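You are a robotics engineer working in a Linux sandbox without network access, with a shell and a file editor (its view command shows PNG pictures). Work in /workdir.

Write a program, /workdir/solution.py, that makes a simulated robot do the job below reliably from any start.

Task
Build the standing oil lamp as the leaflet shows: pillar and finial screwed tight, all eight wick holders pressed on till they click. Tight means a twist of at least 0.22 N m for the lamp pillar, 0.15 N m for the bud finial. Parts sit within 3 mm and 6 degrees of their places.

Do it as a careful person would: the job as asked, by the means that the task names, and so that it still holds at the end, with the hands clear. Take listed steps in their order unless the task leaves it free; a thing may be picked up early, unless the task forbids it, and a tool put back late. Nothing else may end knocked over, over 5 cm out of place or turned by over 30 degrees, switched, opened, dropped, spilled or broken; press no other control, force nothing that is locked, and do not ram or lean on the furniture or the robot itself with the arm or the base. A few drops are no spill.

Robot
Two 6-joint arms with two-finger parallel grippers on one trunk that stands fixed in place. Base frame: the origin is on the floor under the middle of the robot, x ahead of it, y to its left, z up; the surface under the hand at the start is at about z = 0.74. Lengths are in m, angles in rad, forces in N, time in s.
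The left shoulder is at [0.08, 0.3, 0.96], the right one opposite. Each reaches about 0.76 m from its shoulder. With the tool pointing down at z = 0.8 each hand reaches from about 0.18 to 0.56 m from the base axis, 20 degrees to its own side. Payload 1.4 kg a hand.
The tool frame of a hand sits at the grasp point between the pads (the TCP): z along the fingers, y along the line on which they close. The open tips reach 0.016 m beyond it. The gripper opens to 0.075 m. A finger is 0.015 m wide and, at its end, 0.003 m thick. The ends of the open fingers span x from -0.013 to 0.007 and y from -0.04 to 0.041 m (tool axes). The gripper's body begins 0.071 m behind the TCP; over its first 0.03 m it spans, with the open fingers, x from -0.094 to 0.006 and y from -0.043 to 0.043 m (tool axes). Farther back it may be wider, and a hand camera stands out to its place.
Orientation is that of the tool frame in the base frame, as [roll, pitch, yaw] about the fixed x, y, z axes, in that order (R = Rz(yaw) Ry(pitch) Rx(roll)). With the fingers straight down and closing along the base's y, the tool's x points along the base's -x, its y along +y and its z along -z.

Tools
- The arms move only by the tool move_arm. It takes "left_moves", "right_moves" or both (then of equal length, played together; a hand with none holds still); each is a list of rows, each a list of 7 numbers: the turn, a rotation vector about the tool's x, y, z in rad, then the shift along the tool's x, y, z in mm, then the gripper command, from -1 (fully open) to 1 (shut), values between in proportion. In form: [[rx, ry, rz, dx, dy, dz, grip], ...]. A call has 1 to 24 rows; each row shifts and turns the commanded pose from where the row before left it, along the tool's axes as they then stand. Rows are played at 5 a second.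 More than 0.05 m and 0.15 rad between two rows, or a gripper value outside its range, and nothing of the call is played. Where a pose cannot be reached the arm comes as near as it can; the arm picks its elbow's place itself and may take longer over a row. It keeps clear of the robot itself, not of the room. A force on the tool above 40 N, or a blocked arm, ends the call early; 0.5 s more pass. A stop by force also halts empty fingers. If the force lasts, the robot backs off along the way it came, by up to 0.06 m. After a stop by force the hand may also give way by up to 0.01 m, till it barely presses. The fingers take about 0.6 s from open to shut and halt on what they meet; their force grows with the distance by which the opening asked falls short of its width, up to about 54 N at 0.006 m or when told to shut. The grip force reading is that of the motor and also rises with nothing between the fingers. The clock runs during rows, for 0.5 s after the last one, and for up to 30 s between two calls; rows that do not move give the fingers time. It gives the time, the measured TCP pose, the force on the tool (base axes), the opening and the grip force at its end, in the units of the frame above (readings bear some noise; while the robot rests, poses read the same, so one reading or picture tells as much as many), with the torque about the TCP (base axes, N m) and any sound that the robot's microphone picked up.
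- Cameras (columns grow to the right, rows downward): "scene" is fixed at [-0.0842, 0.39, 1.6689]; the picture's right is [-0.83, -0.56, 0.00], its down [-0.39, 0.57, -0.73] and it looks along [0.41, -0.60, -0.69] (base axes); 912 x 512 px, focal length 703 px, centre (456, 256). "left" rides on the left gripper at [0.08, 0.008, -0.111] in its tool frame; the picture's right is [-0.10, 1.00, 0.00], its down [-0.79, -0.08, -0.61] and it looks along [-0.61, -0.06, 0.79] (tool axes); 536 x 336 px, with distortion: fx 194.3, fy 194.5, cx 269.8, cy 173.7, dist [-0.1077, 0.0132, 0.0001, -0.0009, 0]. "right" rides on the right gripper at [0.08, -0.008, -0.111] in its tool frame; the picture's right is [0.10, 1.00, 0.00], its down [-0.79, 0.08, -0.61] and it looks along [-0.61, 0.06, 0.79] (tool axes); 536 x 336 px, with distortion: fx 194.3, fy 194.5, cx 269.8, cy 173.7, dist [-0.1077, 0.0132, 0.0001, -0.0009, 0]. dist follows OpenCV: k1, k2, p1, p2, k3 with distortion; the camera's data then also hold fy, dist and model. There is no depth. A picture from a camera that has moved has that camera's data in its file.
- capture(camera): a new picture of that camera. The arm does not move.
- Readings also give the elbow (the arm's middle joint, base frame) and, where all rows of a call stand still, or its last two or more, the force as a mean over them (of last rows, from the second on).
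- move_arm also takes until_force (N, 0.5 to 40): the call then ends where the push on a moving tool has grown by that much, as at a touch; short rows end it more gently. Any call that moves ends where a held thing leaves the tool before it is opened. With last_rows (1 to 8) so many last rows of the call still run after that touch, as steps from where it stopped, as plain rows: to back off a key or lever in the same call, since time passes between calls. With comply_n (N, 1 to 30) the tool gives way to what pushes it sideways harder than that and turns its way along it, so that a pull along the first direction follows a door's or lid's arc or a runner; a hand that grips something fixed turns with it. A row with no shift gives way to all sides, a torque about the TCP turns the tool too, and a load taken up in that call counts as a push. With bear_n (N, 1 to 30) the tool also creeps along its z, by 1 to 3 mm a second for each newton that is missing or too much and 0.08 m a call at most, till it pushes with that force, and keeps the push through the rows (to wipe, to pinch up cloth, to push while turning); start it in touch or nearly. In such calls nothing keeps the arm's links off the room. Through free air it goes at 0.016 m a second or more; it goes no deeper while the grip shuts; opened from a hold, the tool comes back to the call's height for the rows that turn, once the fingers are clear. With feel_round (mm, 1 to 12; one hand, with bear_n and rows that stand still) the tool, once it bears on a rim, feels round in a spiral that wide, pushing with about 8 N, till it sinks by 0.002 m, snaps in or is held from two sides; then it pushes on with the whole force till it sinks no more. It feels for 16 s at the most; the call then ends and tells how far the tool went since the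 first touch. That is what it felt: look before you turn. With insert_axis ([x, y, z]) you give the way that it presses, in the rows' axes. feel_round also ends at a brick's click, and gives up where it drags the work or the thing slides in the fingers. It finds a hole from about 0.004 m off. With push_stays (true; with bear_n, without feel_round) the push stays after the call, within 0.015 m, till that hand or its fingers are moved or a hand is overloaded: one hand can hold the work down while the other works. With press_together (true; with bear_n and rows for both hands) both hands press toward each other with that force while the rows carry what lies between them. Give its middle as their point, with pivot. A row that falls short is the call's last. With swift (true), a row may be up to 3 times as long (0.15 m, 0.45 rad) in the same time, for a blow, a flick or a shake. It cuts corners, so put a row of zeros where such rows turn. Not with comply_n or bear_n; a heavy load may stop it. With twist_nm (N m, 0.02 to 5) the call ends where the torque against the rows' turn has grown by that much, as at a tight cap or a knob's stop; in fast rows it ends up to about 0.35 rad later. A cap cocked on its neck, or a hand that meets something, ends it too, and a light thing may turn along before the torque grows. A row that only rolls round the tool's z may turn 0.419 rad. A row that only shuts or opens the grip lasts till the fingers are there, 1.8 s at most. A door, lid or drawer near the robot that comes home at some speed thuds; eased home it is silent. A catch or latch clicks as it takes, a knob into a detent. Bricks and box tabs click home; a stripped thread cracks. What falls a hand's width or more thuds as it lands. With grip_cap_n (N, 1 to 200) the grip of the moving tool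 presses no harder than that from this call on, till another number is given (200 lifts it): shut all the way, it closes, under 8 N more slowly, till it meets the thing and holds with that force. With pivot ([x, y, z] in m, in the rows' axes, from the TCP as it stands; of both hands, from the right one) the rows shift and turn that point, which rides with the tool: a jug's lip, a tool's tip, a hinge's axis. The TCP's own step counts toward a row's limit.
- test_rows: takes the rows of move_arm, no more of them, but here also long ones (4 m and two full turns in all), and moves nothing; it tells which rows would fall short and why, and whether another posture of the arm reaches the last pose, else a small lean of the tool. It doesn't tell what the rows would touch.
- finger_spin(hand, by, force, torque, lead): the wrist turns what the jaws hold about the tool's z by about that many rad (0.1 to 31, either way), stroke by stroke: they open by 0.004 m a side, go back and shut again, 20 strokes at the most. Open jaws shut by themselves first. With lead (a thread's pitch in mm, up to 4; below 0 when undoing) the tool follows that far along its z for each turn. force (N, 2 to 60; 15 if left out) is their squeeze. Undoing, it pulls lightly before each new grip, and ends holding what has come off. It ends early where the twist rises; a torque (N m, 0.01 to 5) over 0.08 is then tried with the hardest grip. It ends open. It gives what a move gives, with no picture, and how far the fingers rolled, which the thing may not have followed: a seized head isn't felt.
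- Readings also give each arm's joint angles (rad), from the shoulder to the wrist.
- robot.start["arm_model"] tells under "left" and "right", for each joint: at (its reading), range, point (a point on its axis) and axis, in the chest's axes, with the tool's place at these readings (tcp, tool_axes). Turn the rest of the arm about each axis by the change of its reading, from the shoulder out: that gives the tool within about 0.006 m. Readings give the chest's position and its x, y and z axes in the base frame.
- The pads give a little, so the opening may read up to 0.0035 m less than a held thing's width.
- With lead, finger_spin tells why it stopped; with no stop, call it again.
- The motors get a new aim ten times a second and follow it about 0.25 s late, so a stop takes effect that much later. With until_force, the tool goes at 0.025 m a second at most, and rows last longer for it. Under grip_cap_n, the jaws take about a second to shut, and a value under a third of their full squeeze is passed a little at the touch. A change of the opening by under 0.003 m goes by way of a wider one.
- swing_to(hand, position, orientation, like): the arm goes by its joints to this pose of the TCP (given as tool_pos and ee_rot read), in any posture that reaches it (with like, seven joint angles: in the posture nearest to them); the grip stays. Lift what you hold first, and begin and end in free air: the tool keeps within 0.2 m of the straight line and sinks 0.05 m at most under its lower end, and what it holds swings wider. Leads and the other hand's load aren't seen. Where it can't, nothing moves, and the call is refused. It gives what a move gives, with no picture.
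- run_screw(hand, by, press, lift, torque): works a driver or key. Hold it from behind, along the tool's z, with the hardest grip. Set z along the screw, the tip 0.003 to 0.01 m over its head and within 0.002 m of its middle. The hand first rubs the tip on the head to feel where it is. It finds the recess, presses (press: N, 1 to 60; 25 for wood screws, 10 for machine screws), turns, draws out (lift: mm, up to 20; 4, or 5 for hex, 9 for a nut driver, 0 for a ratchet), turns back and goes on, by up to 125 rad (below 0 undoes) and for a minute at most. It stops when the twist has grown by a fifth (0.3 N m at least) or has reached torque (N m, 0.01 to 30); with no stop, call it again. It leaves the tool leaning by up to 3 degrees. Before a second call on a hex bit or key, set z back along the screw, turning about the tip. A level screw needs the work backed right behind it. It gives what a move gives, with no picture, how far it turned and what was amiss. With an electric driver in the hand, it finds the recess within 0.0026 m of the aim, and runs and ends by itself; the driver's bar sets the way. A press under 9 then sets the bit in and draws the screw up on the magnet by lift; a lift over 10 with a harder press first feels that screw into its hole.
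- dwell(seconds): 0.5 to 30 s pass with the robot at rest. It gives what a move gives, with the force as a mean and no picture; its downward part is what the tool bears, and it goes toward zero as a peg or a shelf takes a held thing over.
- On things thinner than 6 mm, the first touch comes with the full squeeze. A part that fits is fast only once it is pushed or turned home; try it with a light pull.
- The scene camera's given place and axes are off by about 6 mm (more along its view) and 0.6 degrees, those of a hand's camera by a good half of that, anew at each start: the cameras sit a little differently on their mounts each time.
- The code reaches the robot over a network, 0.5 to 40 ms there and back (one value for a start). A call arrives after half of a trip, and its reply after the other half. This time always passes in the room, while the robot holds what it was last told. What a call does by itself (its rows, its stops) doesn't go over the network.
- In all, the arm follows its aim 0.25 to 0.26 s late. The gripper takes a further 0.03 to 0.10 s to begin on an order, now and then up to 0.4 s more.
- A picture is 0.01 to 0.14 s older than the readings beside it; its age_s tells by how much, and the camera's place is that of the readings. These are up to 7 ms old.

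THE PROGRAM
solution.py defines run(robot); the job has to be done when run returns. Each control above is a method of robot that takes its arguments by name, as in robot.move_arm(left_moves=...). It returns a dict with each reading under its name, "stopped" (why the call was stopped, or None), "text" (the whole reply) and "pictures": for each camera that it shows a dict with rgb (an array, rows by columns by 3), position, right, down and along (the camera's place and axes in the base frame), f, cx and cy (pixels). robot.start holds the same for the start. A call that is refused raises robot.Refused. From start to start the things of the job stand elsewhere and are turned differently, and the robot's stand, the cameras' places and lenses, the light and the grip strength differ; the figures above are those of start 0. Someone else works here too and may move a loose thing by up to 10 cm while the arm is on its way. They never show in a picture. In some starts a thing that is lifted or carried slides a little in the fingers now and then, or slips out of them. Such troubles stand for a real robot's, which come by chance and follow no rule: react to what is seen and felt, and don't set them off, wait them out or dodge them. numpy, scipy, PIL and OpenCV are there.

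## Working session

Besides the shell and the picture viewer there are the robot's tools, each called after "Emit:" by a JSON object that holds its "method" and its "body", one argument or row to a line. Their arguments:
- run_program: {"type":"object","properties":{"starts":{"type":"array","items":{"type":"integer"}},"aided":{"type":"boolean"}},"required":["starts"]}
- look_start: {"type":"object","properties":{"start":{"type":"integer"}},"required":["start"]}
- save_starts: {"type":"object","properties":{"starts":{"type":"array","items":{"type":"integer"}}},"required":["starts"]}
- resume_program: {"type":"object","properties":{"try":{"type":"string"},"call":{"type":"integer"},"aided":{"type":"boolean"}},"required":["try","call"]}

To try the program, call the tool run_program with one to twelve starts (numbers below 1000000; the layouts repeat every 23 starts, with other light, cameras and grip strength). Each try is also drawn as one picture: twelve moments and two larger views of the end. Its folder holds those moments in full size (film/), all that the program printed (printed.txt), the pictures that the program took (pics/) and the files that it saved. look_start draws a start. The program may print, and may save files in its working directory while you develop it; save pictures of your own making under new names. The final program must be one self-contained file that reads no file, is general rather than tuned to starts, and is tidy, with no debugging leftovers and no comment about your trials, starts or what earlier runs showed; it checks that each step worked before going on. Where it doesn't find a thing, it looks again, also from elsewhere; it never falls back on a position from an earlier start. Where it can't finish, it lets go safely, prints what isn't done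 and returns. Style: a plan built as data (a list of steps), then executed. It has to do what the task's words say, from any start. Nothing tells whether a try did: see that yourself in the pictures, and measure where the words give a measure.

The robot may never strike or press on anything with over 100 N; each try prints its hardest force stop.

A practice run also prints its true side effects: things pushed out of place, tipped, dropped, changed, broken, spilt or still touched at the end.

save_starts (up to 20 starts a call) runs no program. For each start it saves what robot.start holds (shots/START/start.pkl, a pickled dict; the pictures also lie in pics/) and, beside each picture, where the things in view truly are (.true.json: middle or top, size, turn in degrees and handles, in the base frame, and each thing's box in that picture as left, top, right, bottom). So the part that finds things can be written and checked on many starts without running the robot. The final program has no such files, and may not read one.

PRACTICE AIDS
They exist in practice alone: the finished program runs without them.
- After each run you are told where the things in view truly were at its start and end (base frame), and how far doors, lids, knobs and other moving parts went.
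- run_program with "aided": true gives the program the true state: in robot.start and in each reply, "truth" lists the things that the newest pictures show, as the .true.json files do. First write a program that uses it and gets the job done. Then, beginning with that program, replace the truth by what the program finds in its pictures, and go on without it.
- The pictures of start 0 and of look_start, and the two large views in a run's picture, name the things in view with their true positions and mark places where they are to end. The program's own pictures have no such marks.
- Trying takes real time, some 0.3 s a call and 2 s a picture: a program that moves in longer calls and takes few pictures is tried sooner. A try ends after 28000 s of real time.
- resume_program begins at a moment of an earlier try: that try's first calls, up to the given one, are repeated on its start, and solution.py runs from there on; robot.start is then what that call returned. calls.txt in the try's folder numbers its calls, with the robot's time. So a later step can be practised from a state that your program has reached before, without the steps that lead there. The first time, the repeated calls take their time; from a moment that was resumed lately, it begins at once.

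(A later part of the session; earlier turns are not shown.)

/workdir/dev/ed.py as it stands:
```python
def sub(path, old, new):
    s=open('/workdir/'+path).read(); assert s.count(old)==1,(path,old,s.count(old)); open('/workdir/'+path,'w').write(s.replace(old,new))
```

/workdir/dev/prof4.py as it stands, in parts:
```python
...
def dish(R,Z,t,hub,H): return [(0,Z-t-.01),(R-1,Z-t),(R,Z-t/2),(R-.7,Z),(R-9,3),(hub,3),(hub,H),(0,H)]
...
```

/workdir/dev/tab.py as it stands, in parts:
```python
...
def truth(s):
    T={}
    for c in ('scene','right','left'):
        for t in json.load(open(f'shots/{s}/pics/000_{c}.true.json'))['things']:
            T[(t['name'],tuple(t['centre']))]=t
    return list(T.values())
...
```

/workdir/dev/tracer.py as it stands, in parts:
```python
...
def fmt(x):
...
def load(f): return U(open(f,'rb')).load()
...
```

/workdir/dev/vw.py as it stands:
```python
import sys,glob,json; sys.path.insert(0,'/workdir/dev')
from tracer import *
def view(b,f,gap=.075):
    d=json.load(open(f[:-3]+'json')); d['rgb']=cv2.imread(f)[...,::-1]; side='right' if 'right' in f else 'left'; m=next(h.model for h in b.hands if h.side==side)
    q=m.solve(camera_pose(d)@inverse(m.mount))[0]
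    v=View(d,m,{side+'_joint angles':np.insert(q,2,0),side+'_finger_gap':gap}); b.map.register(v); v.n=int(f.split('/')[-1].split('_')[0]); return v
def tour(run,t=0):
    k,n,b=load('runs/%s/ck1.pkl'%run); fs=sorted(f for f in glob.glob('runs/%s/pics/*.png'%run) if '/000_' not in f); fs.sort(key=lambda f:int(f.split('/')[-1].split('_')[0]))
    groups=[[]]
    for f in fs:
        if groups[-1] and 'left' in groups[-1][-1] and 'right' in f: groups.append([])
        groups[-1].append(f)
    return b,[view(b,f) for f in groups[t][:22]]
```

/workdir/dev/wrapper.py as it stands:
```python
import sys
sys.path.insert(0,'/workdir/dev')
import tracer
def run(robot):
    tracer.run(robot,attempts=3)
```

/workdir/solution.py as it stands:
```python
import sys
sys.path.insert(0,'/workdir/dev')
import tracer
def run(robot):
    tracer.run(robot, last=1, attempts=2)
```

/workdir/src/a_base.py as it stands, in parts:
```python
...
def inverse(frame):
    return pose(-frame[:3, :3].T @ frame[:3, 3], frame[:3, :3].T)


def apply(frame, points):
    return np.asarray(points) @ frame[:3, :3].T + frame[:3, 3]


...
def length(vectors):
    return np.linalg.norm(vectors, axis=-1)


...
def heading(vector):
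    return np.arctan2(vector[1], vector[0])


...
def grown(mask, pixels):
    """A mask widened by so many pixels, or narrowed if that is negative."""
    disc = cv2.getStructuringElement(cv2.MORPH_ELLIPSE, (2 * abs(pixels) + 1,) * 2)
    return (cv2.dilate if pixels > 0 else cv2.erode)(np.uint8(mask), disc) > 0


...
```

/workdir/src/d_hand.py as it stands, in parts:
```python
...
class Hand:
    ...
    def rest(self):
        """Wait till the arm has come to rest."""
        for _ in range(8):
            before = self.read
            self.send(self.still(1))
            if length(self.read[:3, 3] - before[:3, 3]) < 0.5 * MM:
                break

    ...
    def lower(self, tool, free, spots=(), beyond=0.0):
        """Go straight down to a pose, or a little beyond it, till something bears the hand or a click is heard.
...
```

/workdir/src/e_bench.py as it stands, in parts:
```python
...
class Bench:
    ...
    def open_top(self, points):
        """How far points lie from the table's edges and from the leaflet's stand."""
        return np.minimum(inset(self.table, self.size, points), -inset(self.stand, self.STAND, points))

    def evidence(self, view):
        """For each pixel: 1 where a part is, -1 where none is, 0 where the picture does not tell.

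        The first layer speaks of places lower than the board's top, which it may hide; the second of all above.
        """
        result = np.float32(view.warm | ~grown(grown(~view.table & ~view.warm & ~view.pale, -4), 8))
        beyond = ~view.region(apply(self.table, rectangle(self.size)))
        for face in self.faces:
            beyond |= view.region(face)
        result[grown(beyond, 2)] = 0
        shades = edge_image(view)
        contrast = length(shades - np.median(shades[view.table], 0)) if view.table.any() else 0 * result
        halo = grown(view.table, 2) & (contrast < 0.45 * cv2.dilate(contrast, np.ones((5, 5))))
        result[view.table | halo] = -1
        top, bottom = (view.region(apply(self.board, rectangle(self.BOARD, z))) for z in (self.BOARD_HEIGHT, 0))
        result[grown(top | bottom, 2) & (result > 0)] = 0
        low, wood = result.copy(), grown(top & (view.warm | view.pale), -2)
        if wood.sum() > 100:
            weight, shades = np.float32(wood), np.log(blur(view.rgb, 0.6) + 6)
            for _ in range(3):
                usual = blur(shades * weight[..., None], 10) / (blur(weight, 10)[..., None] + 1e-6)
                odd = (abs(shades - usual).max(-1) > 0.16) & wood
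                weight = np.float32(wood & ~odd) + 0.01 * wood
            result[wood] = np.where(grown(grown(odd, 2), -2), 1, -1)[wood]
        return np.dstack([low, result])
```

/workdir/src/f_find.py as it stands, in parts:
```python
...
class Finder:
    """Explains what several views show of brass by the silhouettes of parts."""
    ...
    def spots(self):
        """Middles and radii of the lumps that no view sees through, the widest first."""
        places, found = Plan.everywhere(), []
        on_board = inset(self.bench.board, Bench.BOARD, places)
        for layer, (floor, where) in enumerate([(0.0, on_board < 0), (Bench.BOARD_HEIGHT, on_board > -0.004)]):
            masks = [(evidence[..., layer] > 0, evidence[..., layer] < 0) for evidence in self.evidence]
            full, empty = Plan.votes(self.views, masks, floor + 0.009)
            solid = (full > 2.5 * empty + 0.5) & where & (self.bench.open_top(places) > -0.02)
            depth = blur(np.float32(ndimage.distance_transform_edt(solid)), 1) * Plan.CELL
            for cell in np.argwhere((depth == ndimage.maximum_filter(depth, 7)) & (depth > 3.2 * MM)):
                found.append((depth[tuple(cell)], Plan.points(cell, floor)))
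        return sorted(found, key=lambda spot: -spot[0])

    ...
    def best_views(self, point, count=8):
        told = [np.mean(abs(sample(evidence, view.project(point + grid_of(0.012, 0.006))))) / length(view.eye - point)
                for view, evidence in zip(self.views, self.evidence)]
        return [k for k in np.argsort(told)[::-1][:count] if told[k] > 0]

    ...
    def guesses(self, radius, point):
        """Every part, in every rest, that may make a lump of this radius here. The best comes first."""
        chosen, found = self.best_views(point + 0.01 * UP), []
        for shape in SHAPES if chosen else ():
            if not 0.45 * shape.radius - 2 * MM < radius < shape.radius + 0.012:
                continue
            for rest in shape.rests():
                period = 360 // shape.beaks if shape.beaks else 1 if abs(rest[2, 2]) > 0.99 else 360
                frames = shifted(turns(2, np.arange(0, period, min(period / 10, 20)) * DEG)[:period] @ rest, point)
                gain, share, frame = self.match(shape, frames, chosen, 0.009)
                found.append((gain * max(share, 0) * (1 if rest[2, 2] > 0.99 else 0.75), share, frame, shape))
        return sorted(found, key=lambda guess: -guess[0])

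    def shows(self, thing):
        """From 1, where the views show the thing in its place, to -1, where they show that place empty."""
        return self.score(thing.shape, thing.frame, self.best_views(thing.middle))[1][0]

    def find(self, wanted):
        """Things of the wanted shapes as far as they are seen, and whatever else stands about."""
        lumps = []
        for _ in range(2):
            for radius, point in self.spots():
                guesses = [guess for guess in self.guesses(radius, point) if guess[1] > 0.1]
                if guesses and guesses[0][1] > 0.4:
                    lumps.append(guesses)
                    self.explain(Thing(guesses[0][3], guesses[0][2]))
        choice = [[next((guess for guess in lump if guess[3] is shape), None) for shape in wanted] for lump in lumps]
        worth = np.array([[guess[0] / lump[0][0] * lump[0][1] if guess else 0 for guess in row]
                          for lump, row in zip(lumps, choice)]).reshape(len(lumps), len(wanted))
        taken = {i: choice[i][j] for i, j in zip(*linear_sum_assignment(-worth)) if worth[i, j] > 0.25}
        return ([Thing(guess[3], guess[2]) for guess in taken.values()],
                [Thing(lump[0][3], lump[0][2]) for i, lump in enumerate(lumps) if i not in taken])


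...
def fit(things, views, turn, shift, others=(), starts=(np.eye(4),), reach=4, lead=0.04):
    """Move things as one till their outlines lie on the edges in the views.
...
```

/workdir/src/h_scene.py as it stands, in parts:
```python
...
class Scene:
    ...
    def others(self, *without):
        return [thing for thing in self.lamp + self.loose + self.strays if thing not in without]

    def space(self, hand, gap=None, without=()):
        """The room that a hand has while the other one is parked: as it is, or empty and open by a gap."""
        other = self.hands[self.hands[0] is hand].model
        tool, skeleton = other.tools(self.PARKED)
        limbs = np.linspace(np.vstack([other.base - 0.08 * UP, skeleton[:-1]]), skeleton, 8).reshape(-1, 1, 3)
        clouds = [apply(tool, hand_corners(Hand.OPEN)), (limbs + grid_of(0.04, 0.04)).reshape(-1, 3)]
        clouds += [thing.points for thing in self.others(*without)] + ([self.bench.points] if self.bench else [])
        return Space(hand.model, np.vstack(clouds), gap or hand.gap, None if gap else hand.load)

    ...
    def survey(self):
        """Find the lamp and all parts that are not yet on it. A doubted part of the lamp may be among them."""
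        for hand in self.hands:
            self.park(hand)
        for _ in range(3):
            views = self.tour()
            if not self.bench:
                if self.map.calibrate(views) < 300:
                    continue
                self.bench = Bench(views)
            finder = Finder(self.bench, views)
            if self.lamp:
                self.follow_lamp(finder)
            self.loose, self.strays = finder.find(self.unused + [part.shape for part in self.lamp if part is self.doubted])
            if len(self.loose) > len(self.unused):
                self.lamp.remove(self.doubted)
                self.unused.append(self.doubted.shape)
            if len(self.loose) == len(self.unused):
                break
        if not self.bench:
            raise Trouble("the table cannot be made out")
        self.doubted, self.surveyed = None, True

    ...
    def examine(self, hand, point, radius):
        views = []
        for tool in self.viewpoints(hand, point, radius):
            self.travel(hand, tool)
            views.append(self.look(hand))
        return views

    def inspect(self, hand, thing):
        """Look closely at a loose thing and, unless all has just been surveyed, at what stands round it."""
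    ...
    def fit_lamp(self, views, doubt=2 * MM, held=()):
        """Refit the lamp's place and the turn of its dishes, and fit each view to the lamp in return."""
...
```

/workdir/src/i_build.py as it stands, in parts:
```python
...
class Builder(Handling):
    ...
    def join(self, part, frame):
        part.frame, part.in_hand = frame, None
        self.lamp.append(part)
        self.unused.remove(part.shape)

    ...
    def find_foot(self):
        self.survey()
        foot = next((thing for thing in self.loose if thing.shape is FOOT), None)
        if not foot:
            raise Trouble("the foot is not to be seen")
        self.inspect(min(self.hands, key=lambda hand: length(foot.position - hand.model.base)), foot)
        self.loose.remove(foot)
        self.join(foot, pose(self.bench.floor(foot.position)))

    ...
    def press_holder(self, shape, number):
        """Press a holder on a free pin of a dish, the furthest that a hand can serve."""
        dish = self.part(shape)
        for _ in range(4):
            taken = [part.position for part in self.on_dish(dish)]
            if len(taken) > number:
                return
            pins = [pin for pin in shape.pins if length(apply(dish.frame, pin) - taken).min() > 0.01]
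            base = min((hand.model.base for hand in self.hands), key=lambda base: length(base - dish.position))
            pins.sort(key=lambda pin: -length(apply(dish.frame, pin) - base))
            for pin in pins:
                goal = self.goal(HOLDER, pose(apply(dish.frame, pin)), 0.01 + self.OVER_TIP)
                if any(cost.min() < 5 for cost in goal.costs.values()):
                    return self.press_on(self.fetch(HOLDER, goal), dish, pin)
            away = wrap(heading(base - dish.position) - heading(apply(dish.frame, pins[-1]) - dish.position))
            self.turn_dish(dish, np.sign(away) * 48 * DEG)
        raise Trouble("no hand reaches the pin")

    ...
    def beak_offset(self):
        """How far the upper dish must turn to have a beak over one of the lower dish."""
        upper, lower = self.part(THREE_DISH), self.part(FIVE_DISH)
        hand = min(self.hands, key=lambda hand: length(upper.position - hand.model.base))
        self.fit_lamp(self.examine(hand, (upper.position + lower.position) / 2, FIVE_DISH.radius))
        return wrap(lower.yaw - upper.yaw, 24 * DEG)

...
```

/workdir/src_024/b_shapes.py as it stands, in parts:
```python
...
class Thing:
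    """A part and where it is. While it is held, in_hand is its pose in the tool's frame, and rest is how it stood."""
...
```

View /workdir/view/t.png

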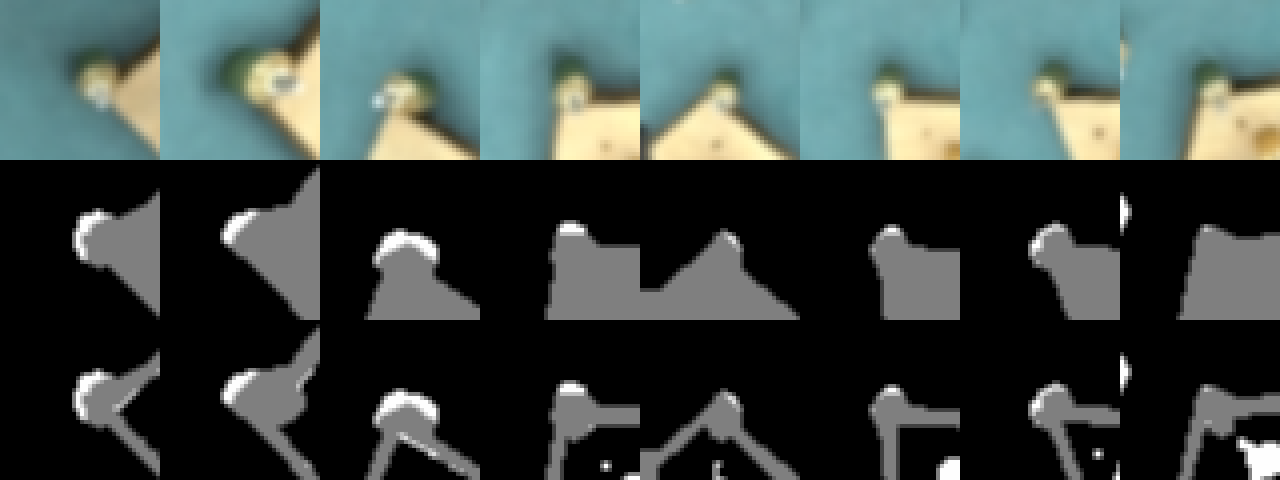

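```bash
cd /workdir; cat > /tmp/e6.py <<'EOF'
import sys; sys.path.insert(0,'/workdir/dev')
from ed import sub
sub('src/f_find.py','''            solid = (full > 2.5 * empty + 0.5) & where & (self.bench.open_top(places) > -0.02)
''','''            solid = full > 2.5 * empty + 0.5
            solid = (solid | grown(solid, 3) & (empty < 0.5)) & where & (self.bench.open_top(places) > -0.02)
''')
sub('src/e_bench.py','result[grown(top | bottom, 2) & (result > 0)] = 0','result[grown(top | bottom, 1) & (result > 0)] = 0')
EOF
cat > dev/sv.py <<'EOF'
import sys; sys.path.insert(0,'/workdir/dev')
from vw import *
for run in sys.argv[1:]:
    run,*t=run.split(':'); b,V=tour(run,int(t[0]) if t else 0); F=Finder(b.bench,V); t0=time.time(); n=len(F.spots()); loose,strays=F.find([*SHAPES,*[HOLDER]*7]); F=Finder(b.bench,V)
    old=b.lamp+b.loose; far=[fmt(x) for x in loose if min([length(x.position-o.position) for o in old if o.shape is x.shape],default=1)>.006 ]
    print(run,len(V),'spots',n,'found',len(loose),'strays',[fmt(x) for x in strays],'new',far,'low',sorted(round(float(F.shows(x)),2) for x in loose)[:3],'%.0fs'%(time.time()-t0),flush=True)
EOF
python /tmp/e6.py; export OMP_NUM_THREADS=1; (python dev/sv.py 030_start{6,6:1,6:2,3,0,5,8,10,11} > /tmp/d1.txt 2>&1 & python dev/sv.py 030_start12 024_start{1,2,4,7,9,13,15,19} > /tmp/d2.txt 2>&1; wait); cat /tmp/d1.txt /tmp/d2.txt
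```

```text
030_start6 22 spots 18 found 17 strays [] new ['wick h@[ 412.5 -294.   740. ]/0'] low [0.54, 0.6, 0.62] 14s
030_start6 22 spots 18 found 17 strays [] new ['wick h@[ 412.2 -294.   740. ]/0'] low [0.52, 0.56, 0.62] 13s
030_start6 22 spots 18 found 16 strays [] new [] low [0.59, 0.6, 0.61] 13s
030_start3 22 spots 19 found 17 strays [] new [] low [0.61, 0.71, 0.73] 14s
030_start0 22 spots 18 found 17 strays [] new [] low [0.53, 0.6, 0.65] 13s
030_start5 22 spots 18 found 17 strays [] new [] low [0.72, 0.74, 0.76] 13s
030_start8 22 spots 17 found 17 strays [] new [] low [0.51, 0.51, 0.51] 14s
030_start10 22 spots 76 found 17 strays ['wick h@[ 404.1 -550.8  746.8]/180', 'wick h@[ 482.4 -550.8  746.8]/180', 'wick h@[ 486.3 -555.8  746.8]/20', 'wick h@[ 441.5 -555.8  746.8]/160', 'wick h@[ 548.9 -551.5  746.8]/180', 'wick h@[ 257.3 -252.   740. ]/0', 'wick h@[ 215.5 -191.3  740. ]/0'] new ['wick h@[ 658.6 -551.   746.8]/180', 'wick h@[ 598.4 -550.8  746.8]/180'] low [0.68, 0.73, 0.73] 48s
030_start11 22 spots 22 found 17 strays [] new [] low [0.59, 0.73, 0.74] 17s
030_start12 22 spots 18 found 17 strays [] new [] low [0.69, 0.73, 0.74] 13s
024_start1 22 spots 17 found 17 strays [] new [] low [0.64, 0.66, 0.73] 12s
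024_start2 22 spots 17 found 17 strays [] new [] low [0.63, 0.64, 0.72] 13s
024_start4 22 spots 17 found 17 strays [] new [] low [0.61, 0.64, 0.71] 13s
024_start7 22 spots 17 found 17 strays [] new [] low [0.65, 0.68, 0.69] 14s
024_start9 22 spots 17 found 17 strays [] new [] low [0.66, 0.69, 0.7] 13s
024_start13 22 spots 19 found 17 strays [] new ['finial@[320. 296. 740.]/0', 'balust@[ 651.2 -306.   740. ]/0'] low [0.56, 0.6, 0.61] 13s
024_start15 22 spots 18 found 17 strays [] new [] low [0.67, 0.69, 0.7] 14s
024_start19 22 spots 19 found 17 strays [] new [] low [0.67, 0.68, 0.68] 13s
```

```bash
cd /workdir; cat > /tmp/e6.py <<'EOF'
import sys; sys.path.insert(0,'/workdir/dev')
from ed import sub
sub('src/f_find.py','''            solid = (solid | grown(solid, 3) & (empty < 0.5)) & where & (self.bench.open_top(places) > -0.02)
''','''            solid |= grown(solid, 3) & (empty < 0.5) & (on_board > -0.012)
            solid &= where & (self.bench.open_top(places) > -0.02)
''')
sub('src/f_find.py','''the widest first."""''','''the widest first. The board may hide a part of one."""''')
sub('src/h_scene.py','''        for _ in range(3):
            views = self.tour()
''','''        for attempt in range(3):
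            views = self.tour()
''')
sub('src/h_scene.py','''            finder = Finder(self.bench, views)
            if self.lamp:
''','''            for end in apply(self.bench.board, [(0, -0.07, 0), (0, 0.07, 0)]) if attempt else ():
                views += self.examine(self.nearest(end), end, 0.04)
            finder = Finder(self.bench, views)
            if self.lamp:
''')
sub('src/h_scene.py','''    def space(self''','''    def nearest(self, point):
        return min(self.hands, key=lambda hand: length(point - hand.model.base))

    def space(self''')
sub('src/i_build.py','self.inspect(min(self.hands, key=lambda hand: length(foot.position - hand.model.base)), foot)','self.inspect(self.nearest(foot.position), foot)')
sub('src/i_build.py','''        hand = min(self.hands, key=lambda hand: length(upper.position - hand.model.base))
        self.fit_lamp(self.examine(hand, (upper.position + lower.position) / 2, FIVE_DISH.radius))
''','''        middle = (upper.position + lower.position) / 2
        self.fit_lamp(self.examine(self.nearest(middle), middle, FIVE_DISH.radius))
''')
sub('src/i_build.py','base = min((hand.model.base for hand in self.hands), key=lambda base: length(base - dish.position))','base = self.nearest(dish.position).model.base')
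EOF
python /tmp/e6.py; cat > /tmp/t.py <<'EOF'
import sys; sys.path.insert(0,'/workdir/dev')
from vw import *
import tab
b,V=tour('024_start13'); F=Finder(b.bench,V)
print([(t['name'],t['centre']) for t in tab.truth(13) if 'fini' in t['name'] or 'balu' in t['name']],[fmt(x) for x in b.loose if x.shape in (FINIAL,BALUSTER)])
for r,p in F.spots():
    g=F.guesses(r,p)
    if g and g[0][3] in (FINIAL,BALUSTER,RING,KNOP): print('%.1f'%(r*1e3),p*1e3,[(g[3].name[:5],round(g[0]*1e6),round(float(g[1]),2),float(g[2][2,2].round(1))) for g in g[:4]])
b,V=tour('030_start10'); print(b.bench.table[:3,3],b.bench.size,heading(b.bench.table[:,0])/DEG)
for r in ['030_start%d'%s for s in (0,3,5,6,8,11,12)]+['024_start%d'%s for s in (1,2,4,7,9,13,15,19)]:
    b=load('runs/%s/ck1.pkl'%r)[2]; print(r,np.array(b.bench.size)*1e3,apply(inverse(b.bench.stand),b.bench.table[:3,3])*1e3)
EOF
export OMP_NUM_THREADS=1; python dev/sv.py 030_start{6,10,11} & python /tmp/t.py; wait
```

```text
030_start6 22 spots 18 found 17 strays [] new ['wick h@[ 412.5 -294.   740. ]/0'] low [0.54, 0.6, 0.62] 14s
[('lamp baluster', [0.328, 0.298, 0.756]), ('bud finial', [0.657, -0.309, 0.764])] ['balust@[319.3 295.3 740. ]/0', 'finial@[ 648. -306.  740.]/0']
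18.5 [314. 126. 740.] [('knop', 30147, 0.98, 1.0), ('ribbe', 22103, 0.96, 1.0), ('knop', 21394, 0.95, -1.0), ('balus', 20272, 0.97, 1.0)]
16.0 [234. 238. 740.] [('ribbe', 18756, 0.96, 1.0), ('ribbe', 14252, 0.96, -1.0), ('balus', 10618, 0.74, 1.0), ('finia', 9194, 0.7, 1.0)]
12.0 [320. 296. 740.] [('finia', 17026, 0.92, 1.0), ('balus', 16387, 0.88, 1.0), ('balus', 12865, 0.91, -1.0), ('ribbe', 10415, 0.84, 0.0)]
12.0 [ 646. -306.  740.] [('finia', 10084, 0.78, 1.0), ('balus', 9941, 0.8, 1.0), ('ribbe', 9005, 0.96, 0.0), ('balus', 7134, 0.78, -1.0)]
[0.4 0.  0.7] (1.204953670501709, 0.49622654914855957) 89.4974136352539
030_start0 [ 497.8 1202.2] [-205.9   49.5    0. ]
030_start3 [1202.9  496. ] [-205.1   -4.     0. ]
030_start5 [ 497.  1206.2] [-205.3   -6.3    0. ]
030_start6 [ 497.9 1200.5] [-206.    -2.7    0. ]
030_start8 [1209.7  503.7] [-199.    57.9    0. ]
030_start11 [1203.7  491.2] [-191.7 -111.3    0. ]
030_start12 [1206.9  499.2] [-209.8   28.5    0. ]
024_start1 [ 501.3 1212. ] [-205.3   -1.9    0. ]
024_start2 [1201.1  497.8] [-205.2   -3.1    0. ]
024_start4 [1212.2  499.8] [-206.2   -3.4    0. ]
024_start7 [ 497.6 1207.2] [-196.5    3.8    0. ]
024_start9 [ 499.5 1209.9] [-199.1    6.3    0. ]
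024_start13 [ 499.2 1204.9] [-200.7  -20.1    0. ]
024_start15 [ 495.6 1203.5] [-210.3   -9.9    0. ]
024_start19 [ 498.2 1209.2] [-203.8   -2.5    0. ]
030_start10 22 spots 20 found 17 strays [] new [] low [0.55, 0.66, 0.68] 13s
030_start11 22 spots 17 found 17 strays [] new [] low [0.59, 0.73, 0.74] 13s
```

```bash
cd /workdir; cat > dev/idn.py <<'EOF'
import sys; sys.path.insert(0,'/workdir/dev')
from vw import *
for run in sys.argv[1:]:
    b,V=tour(run); F=Finder(b.bench,V); out=[]
    for t in b.loose:
        if t.shape not in (FINIAL,BALUSTER,RING,KNOP): continue
        G=F.guesses(.75*t.shape.radius,t.position)[:5]; views=[V[k] for k in F.best_views(t.middle,6)]; res=[]
        for w,share,frame,shape in G:
            if w<.6*G[0][0] and shape is not t.shape: continue
            x=Thing(shape,frame); s=fit([x],views,(0,0,0),(2*MM,2*MM,0),b.others(t),reach=3); res.append((shape is t.shape and frame[2,2]>.9,w,s,shape.name[:3]))
        ok=[r for r in res if r[0]][0]; out.append('%s %.2f:'%(ok[3],ok[2])+','.join('%s %.2f/%.2f'%(r[3],r[1]/ok[1],r[2]/ok[2]) for r in res if not r[0]))
    print(run,' | '.join(out),flush=True)
EOF
export OMP_NUM_THREADS=1; (python dev/idn.py 030_start{6,3,0,5,8,10,11,12} > /tmp/d1.txt 2>&1 & python dev/idn.py 024_start{1,2,4,7,9,13,15,19} > /tmp/d2.txt 2>&1; wait); cat /tmp/d1.txt /tmp/d2.txt
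```

```text
030_start6 kno 0.89:bal 0.69/0.56,rib 0.69/0.55,kno 0.69/0.86,fin 0.60/0.49 | rib 0.92:rib 0.77/1.00 | fin 0.86:bal 0.92/0.83,rib 0.73/0.77,bal 0.71/0.82,fin 0.70/0.87 | bal 0.79:fin 0.91/0.88,bal 0.77/0.99,rib 0.60/0.72,bal 0.46/0.67
030_start3 kno 0.93:rib 0.78/0.60,kno 0.73/0.88,bal 0.71/0.48,kno 0.65/0.66 | rib 0.93:rib 0.76/1.00 | bal 0.83:fin 0.94/0.90,bal 0.74/1.00,rib 0.65/0.63,rib 0.64/0.53 | fin 0.89:rib 0.93/0.87,bal 0.93/0.76,fin 0.76/0.80,bal 0.73/0.79
030_start0 kno 0.91:kno 0.72/0.86,rib 0.72/0.48,bal 0.67/0.50,kno 0.66/0.61 | rib 0.90:rib 0.74/0.99 | fin 0.82:rib 0.87/0.70,bal 0.84/0.73,fin 0.65/0.71,bal 0.65/0.74 | bal 0.83:fin 0.87/0.80,bal 0.76/0.99,rib 0.62/0.62,bal 0.60/0.82
030_start5 kno 0.92:rib 0.71/0.55,kno 0.70/0.79,bal 0.69/0.55,kno 0.63/0.52 | rib 0.87:rib 0.75/0.99 | fin 0.86:bal 0.73/0.93 | bal 0.80:fin 0.88/0.88,bal 0.77/1.00,bal 0.53/0.71
030_start8 kno 0.93:rib 0.75/0.62,bal 0.71/0.47,kno 0.71/0.88,kno 0.67/0.66 | rib 0.94:rib 0.76/1.00,rib 0.44/0.52 | fin 0.79:bal 0.82/1.05,rib 0.62/0.48 | bal 0.80:fin 0.93/0.88,bal 0.78/0.99,rib 0.61/0.67,bal 0.48/0.59
030_start10 kno 0.88:rib 0.74/0.46,kno 0.72/0.83,bal 0.70/0.53,kno 0.63/0.67 | rib 0.93:rib 0.75/1.00,rib 0.59/0.72 | fin 0.78:bal 0.81/1.00,rib 0.71/0.63 | bal 0.78:fin 0.99/0.91,bal 0.76/1.00,rib 0.63/0.61,rib 0.61/0.53
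030_start11 kno 0.89:bal 0.74/0.56,kno 0.73/0.87,rib 0.72/0.56,kno 0.67/0.67 | rib 0.88:rib 0.75/0.99,fin 0.61/0.66,bal 0.60/0.61 | fin 0.79:bal 0.84/0.95,rib 0.78/0.64,wic 0.60/0.38 | bal 0.72:fin 0.96/0.94,bal 0.77/1.00,bal 0.54/0.72
030_start12 kno 0.90:kno 0.72/0.77,bal 0.70/0.45,rib 0.70/0.44,kno 0.64/0.62 | rib 0.89:rib 0.76/0.99 | fin 0.77:bal 0.77/1.02,rib 0.72/0.64 | bal 0.84:fin 0.91/0.87,bal 0.77/1.00,rib 0.61/0.61,bal 0.52/0.71
024_start1 kno 0.90:kno 0.70/0.83,rib 0.69/0.52,bal 0.69/0.55 | rib 0.90:bal 0.85/0.63,fin 0.80/0.63,rib 0.76/1.00,bal 0.68/0.61 | bal 0.82:fin 0.98/0.79,bal 0.79/1.00,rib 0.72/0.67,bal 0.59/0.62 | fin 0.88:bal 0.85/0.82,bal 0.64/0.80,rib 0.61/0.67
024_start2 kno 0.92:rib 0.74/0.62,kno 0.72/0.85,kno 0.68/0.65,kno 0.65/0.59 | rib 0.94:rib 0.76/0.99 | fin 0.86:rib 0.94/0.82,bal 0.87/0.76,fin 0.71/0.71,bal 0.68/0.69 | bal 0.73:fin 1.06/0.91,bal 0.79/1.00,rib 0.72/0.67,bal 0.57/0.67
024_start4 kno 0.92:kno 0.73/0.83,rib 0.69/0.29,bal 0.66/0.48,kno 0.64/0.58 | rib 0.91:rib 0.75/1.00 | fin 0.81:bal 0.87/0.90,rib 0.75/0.75,bal 0.67/0.90 | bal 0.76:fin 0.95/0.90,bal 0.77/1.01,rib 0.61/0.52
024_start7 kno 0.87:kno 0.77/0.87,rib 0.75/0.58,bal 0.71/0.66,kno 0.70/0.75 | rib 0.92:fin 0.81/0.59,bal 0.78/0.62,rib 0.76/1.00,rib 0.57/0.63 | fin 0.90:bal 0.87/0.82,rib 0.74/0.73,bal 0.65/0.83 | bal 0.81:fin 0.90/0.87,bal 0.75/1.00,rib 0.63/0.56
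024_start9 kno 0.94:rib 0.81/0.53,kno 0.74/0.72,bal 0.69/0.35,kno 0.67/0.69 | rib 0.91:rib 0.74/1.00,bal 0.68/0.59,fin 0.67/0.55 | fin 0.91:bal 0.84/0.75,rib 0.68/0.69,bal 0.60/0.74,fin 0.56/0.73 | bal 0.81:fin 0.91/0.80,bal 0.76/1.01,rib 0.74/0.57,bal 0.64/0.72
024_start13 kno 0.93:rib 0.74/0.48,kno 0.72/0.77,bal 0.68/0.48,kno 0.63/0.66 | rib 0.91:rib 0.76/1.00 | bal 0.79:fin 1.05/0.93,bal 0.81/1.01,rib 0.63/0.58,bal 0.52/0.67 | fin 0.86:bal 0.96/0.67,rib 0.88/0.62,bal 0.70/0.71,fin 0.70/0.57
024_start15 kno 0.90:kno 0.69/0.82,bal 0.69/0.51,rib 0.68/0.53,kno 0.62/0.76 | rib 0.95:rib 0.76/1.00 | fin 0.85:bal 0.80/0.88,rib 0.61/0.53,bal 0.60/0.87 | bal 0.72:fin 0.97/0.92,bal 0.75/1.00,rib 0.63/0.56,bal 0.48/0.64
024_start19 kno 0.95:kno 0.70/0.76,rib 0.70/0.43,bal 0.66/0.49,kno 0.59/0.53 | fin 0.91:bal 0.88/0.72,fin 0.67/0.72,rib 0.66/0.63,bal 0.64/0.72 | bal 0.79:fin 0.90/0.83,rib 0.77/0.66,bal 0.73/1.00,bal 0.57/0.69 | rib 0.91:rib 0.78/0.99
```

```bash
cd /workdir; cat > /tmp/e6.py <<'EOF'
import sys; sys.path.insert(0,'/workdir/dev')
from ed import sub
sub('src/f_find.py','''        """Every part, in every rest, that may make a lump of this radius here. The best comes first."""
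''','''        """The parts and rests that best explain a lump of this radius here, by area and outline, the best first."""
''')
sub('src/f_find.py','''                found.append((gain * max(share, 0) * (1 if rest[2, 2] > 0.99 else 0.75), share, frame, shape))
        return sorted(found, key=lambda guess: -guess[0])
''','''                found.append([gain * max(share, 0) * (1 if rest[2, 2] > 0.99 else 0.75), share, frame, shape])
        found = [guess for guess in sorted(found, key=lambda guess: -guess[0])[:4] if guess[1] > 0.1]
        for guess in found:
            views, thing = [self.views[k] for k in chosen[:6]], Thing(guess[3], guess[2])
            guess[0] *= fit([thing], views, (0, 0, 0), (2 * MM, 2 * MM, 0), reach=3) ** 2
        return sorted(found, key=lambda guess: -guess[0])
''')
sub('src/f_find.py','guesses = [guess for guess in self.guesses(radius, point) if guess[1] > 0.1]','guesses = self.guesses(radius, point)')
EOF
python /tmp/e6.py; export OMP_NUM_THREADS=1; (python dev/sv.py 030_start{6,6:1,3,0,5,8,10,11} > /tmp/d1.txt 2>&1 & python dev/sv.py 030_start12 024_start{1,2,4,7,9,13,15,19} > /tmp/d2.txt 2>&1; wait); cat /tmp/d1.txt /tmp/d2.txt
```

```text
030_start6 22 spots 18 found 17 strays [] new ['wick h@[ 412.5 -294.   740. ]/0'] low [0.54, 0.6, 0.62] 17s
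030_start6 22 spots 18 found 17 strays [] new ['wick h@[ 412.2 -294.   740. ]/0'] low [0.52, 0.56, 0.62] 18s
030_start3 22 spots 19 found 17 strays [] new [] low [0.61, 0.71, 0.73] 17s
030_start0 22 spots 18 found 17 strays [] new [] low [0.53, 0.6, 0.65] 16s
030_start5 22 spots 18 found 17 strays [] new [] low [0.72, 0.74, 0.76] 16s
030_start8 22 spots 17 found 17 strays [] new [] low [0.51, 0.51, 0.51] 17s
030_start10 22 spots 20 found 17 strays [] new [] low [0.55, 0.66, 0.68] 17s
030_start11 22 spots 17 found 17 strays [] new [] low [0.59, 0.73, 0.74] 17s
030_start12 22 spots 17 found 17 strays [] new [] low [0.69, 0.73, 0.74] 17s
024_start1 22 spots 17 found 17 strays [] new [] low [0.64, 0.66, 0.73] 17s
024_start2 22 spots 17 found 17 strays [] new [] low [0.63, 0.64, 0.72] 17s
024_start4 22 spots 17 found 17 strays [] new [] low [0.61, 0.64, 0.71] 16s
024_start7 22 spots 17 found 17 strays [] new [] low [0.65, 0.68, 0.69] 17s
024_start9 22 spots 17 found 17 strays [] new [] low [0.66, 0.69, 0.7] 17s
024_start13 22 spots 17 found 17 strays [] new [] low [0.56, 0.6, 0.61] 17s
024_start15 22 spots 17 found 17 strays [] new [] low [0.67, 0.69, 0.7] 18s
024_start19 22 spots 18 found 17 strays [] new [] low [0.67, 0.68, 0.68] 17s
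```

```bash
cd /workdir; export OMP_NUM_THREADS=1; (timeout 560 python dev/dry.py 030_start{0,3,5,6} > /tmp/d1.txt 2>&1 & timeout 560 python dev/dry.py 030_start{8,10,11,12} > /tmp/d2.txt 2>&1; wait); cat /tmp/d1.txt /tmp/d2.txt
```

```text
030_start0 |drip R1 |knop R1 |ribb R1 |pill R0 r144deg |five R2 | R3 | R3 | R3 | R2 | R2 |balu R1 |thre R2 | R3 | R4 | R3 | |fini R0 r132deg 42s
030_start3 |drip R2 |knop R1 |ribb R2 |pill R0 r144deg |five R2 | R4 | R3 | R3 | R3 | R3 |balu R2 |thre R2 | relayR11([ 329 -418] t20 h14 m36 r3.6 o6.8) R3 | relayR15([ 372 -448] t10 h14 m48 r1.6 o7.6) R6 | BRUSHR22([ 405 -449] t10 h13 m45 r-1.3 o6.6) R3 | |fini R1 r132deg 85s
030_start5 |drip R2 |knop R1 |ribb R2 |pill R0 r144deg |five R2 | R5 | R3 | R3 | R2 | R2 |balu R2 |thre R2 | R3 | R8([ 420 -226] t20 h13 m37 r3.7 o17.3) | R4 | |fini R1 r120deg 104s
030_start6 |drip R2 |knop R1 |ribb R2 |pill R1 r132deg |five R2 | R5 | R4 | R4 | R3 | R3 |balu R2 |thre R2 | R7 | R4 | TURN-48 TROUBLE no wick holder is to be seen 33s
030_start8 |drip R1 |knop R1 |ribb R1 |pill R0 r156deg |five R2 | R3 | R3 | R2 | R2 | R2 |balu R1 |thre R2 | R3 | R5 | R4 | |fini R1 r132deg 44s
030_start10 |drip R2 |knop L1 |ribb L2 |pill L0 l156deg |five L2 | L3 | L3 | R2 | L2 | L2 |balu L1 |thre L2 | L3 | L4 | R3 | |fini R1 l120deg 35s
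030_start11 |drip R2 |knop R1 |ribb R1 |pill R0 r156deg |five R2 | R3 | R3 | R3 | R2 | R3 |balu R1 |thre R2 | R4 | R4 | R4 | |fini R1 r132deg 54s
030_start12 |drip R1 |knop R1 |ribb R1 |pill R0 r168deg |five R2 | R3 | R3 | R2 | R2 | R3 |balu R1 |thre R2 | R4 | R5 | R5 | |fini R1 r132deg 47s
```

```bash
cd /workdir; cp dev/wrapper.py solution.py; cp -r src src_031
```

```text
(no output)
```

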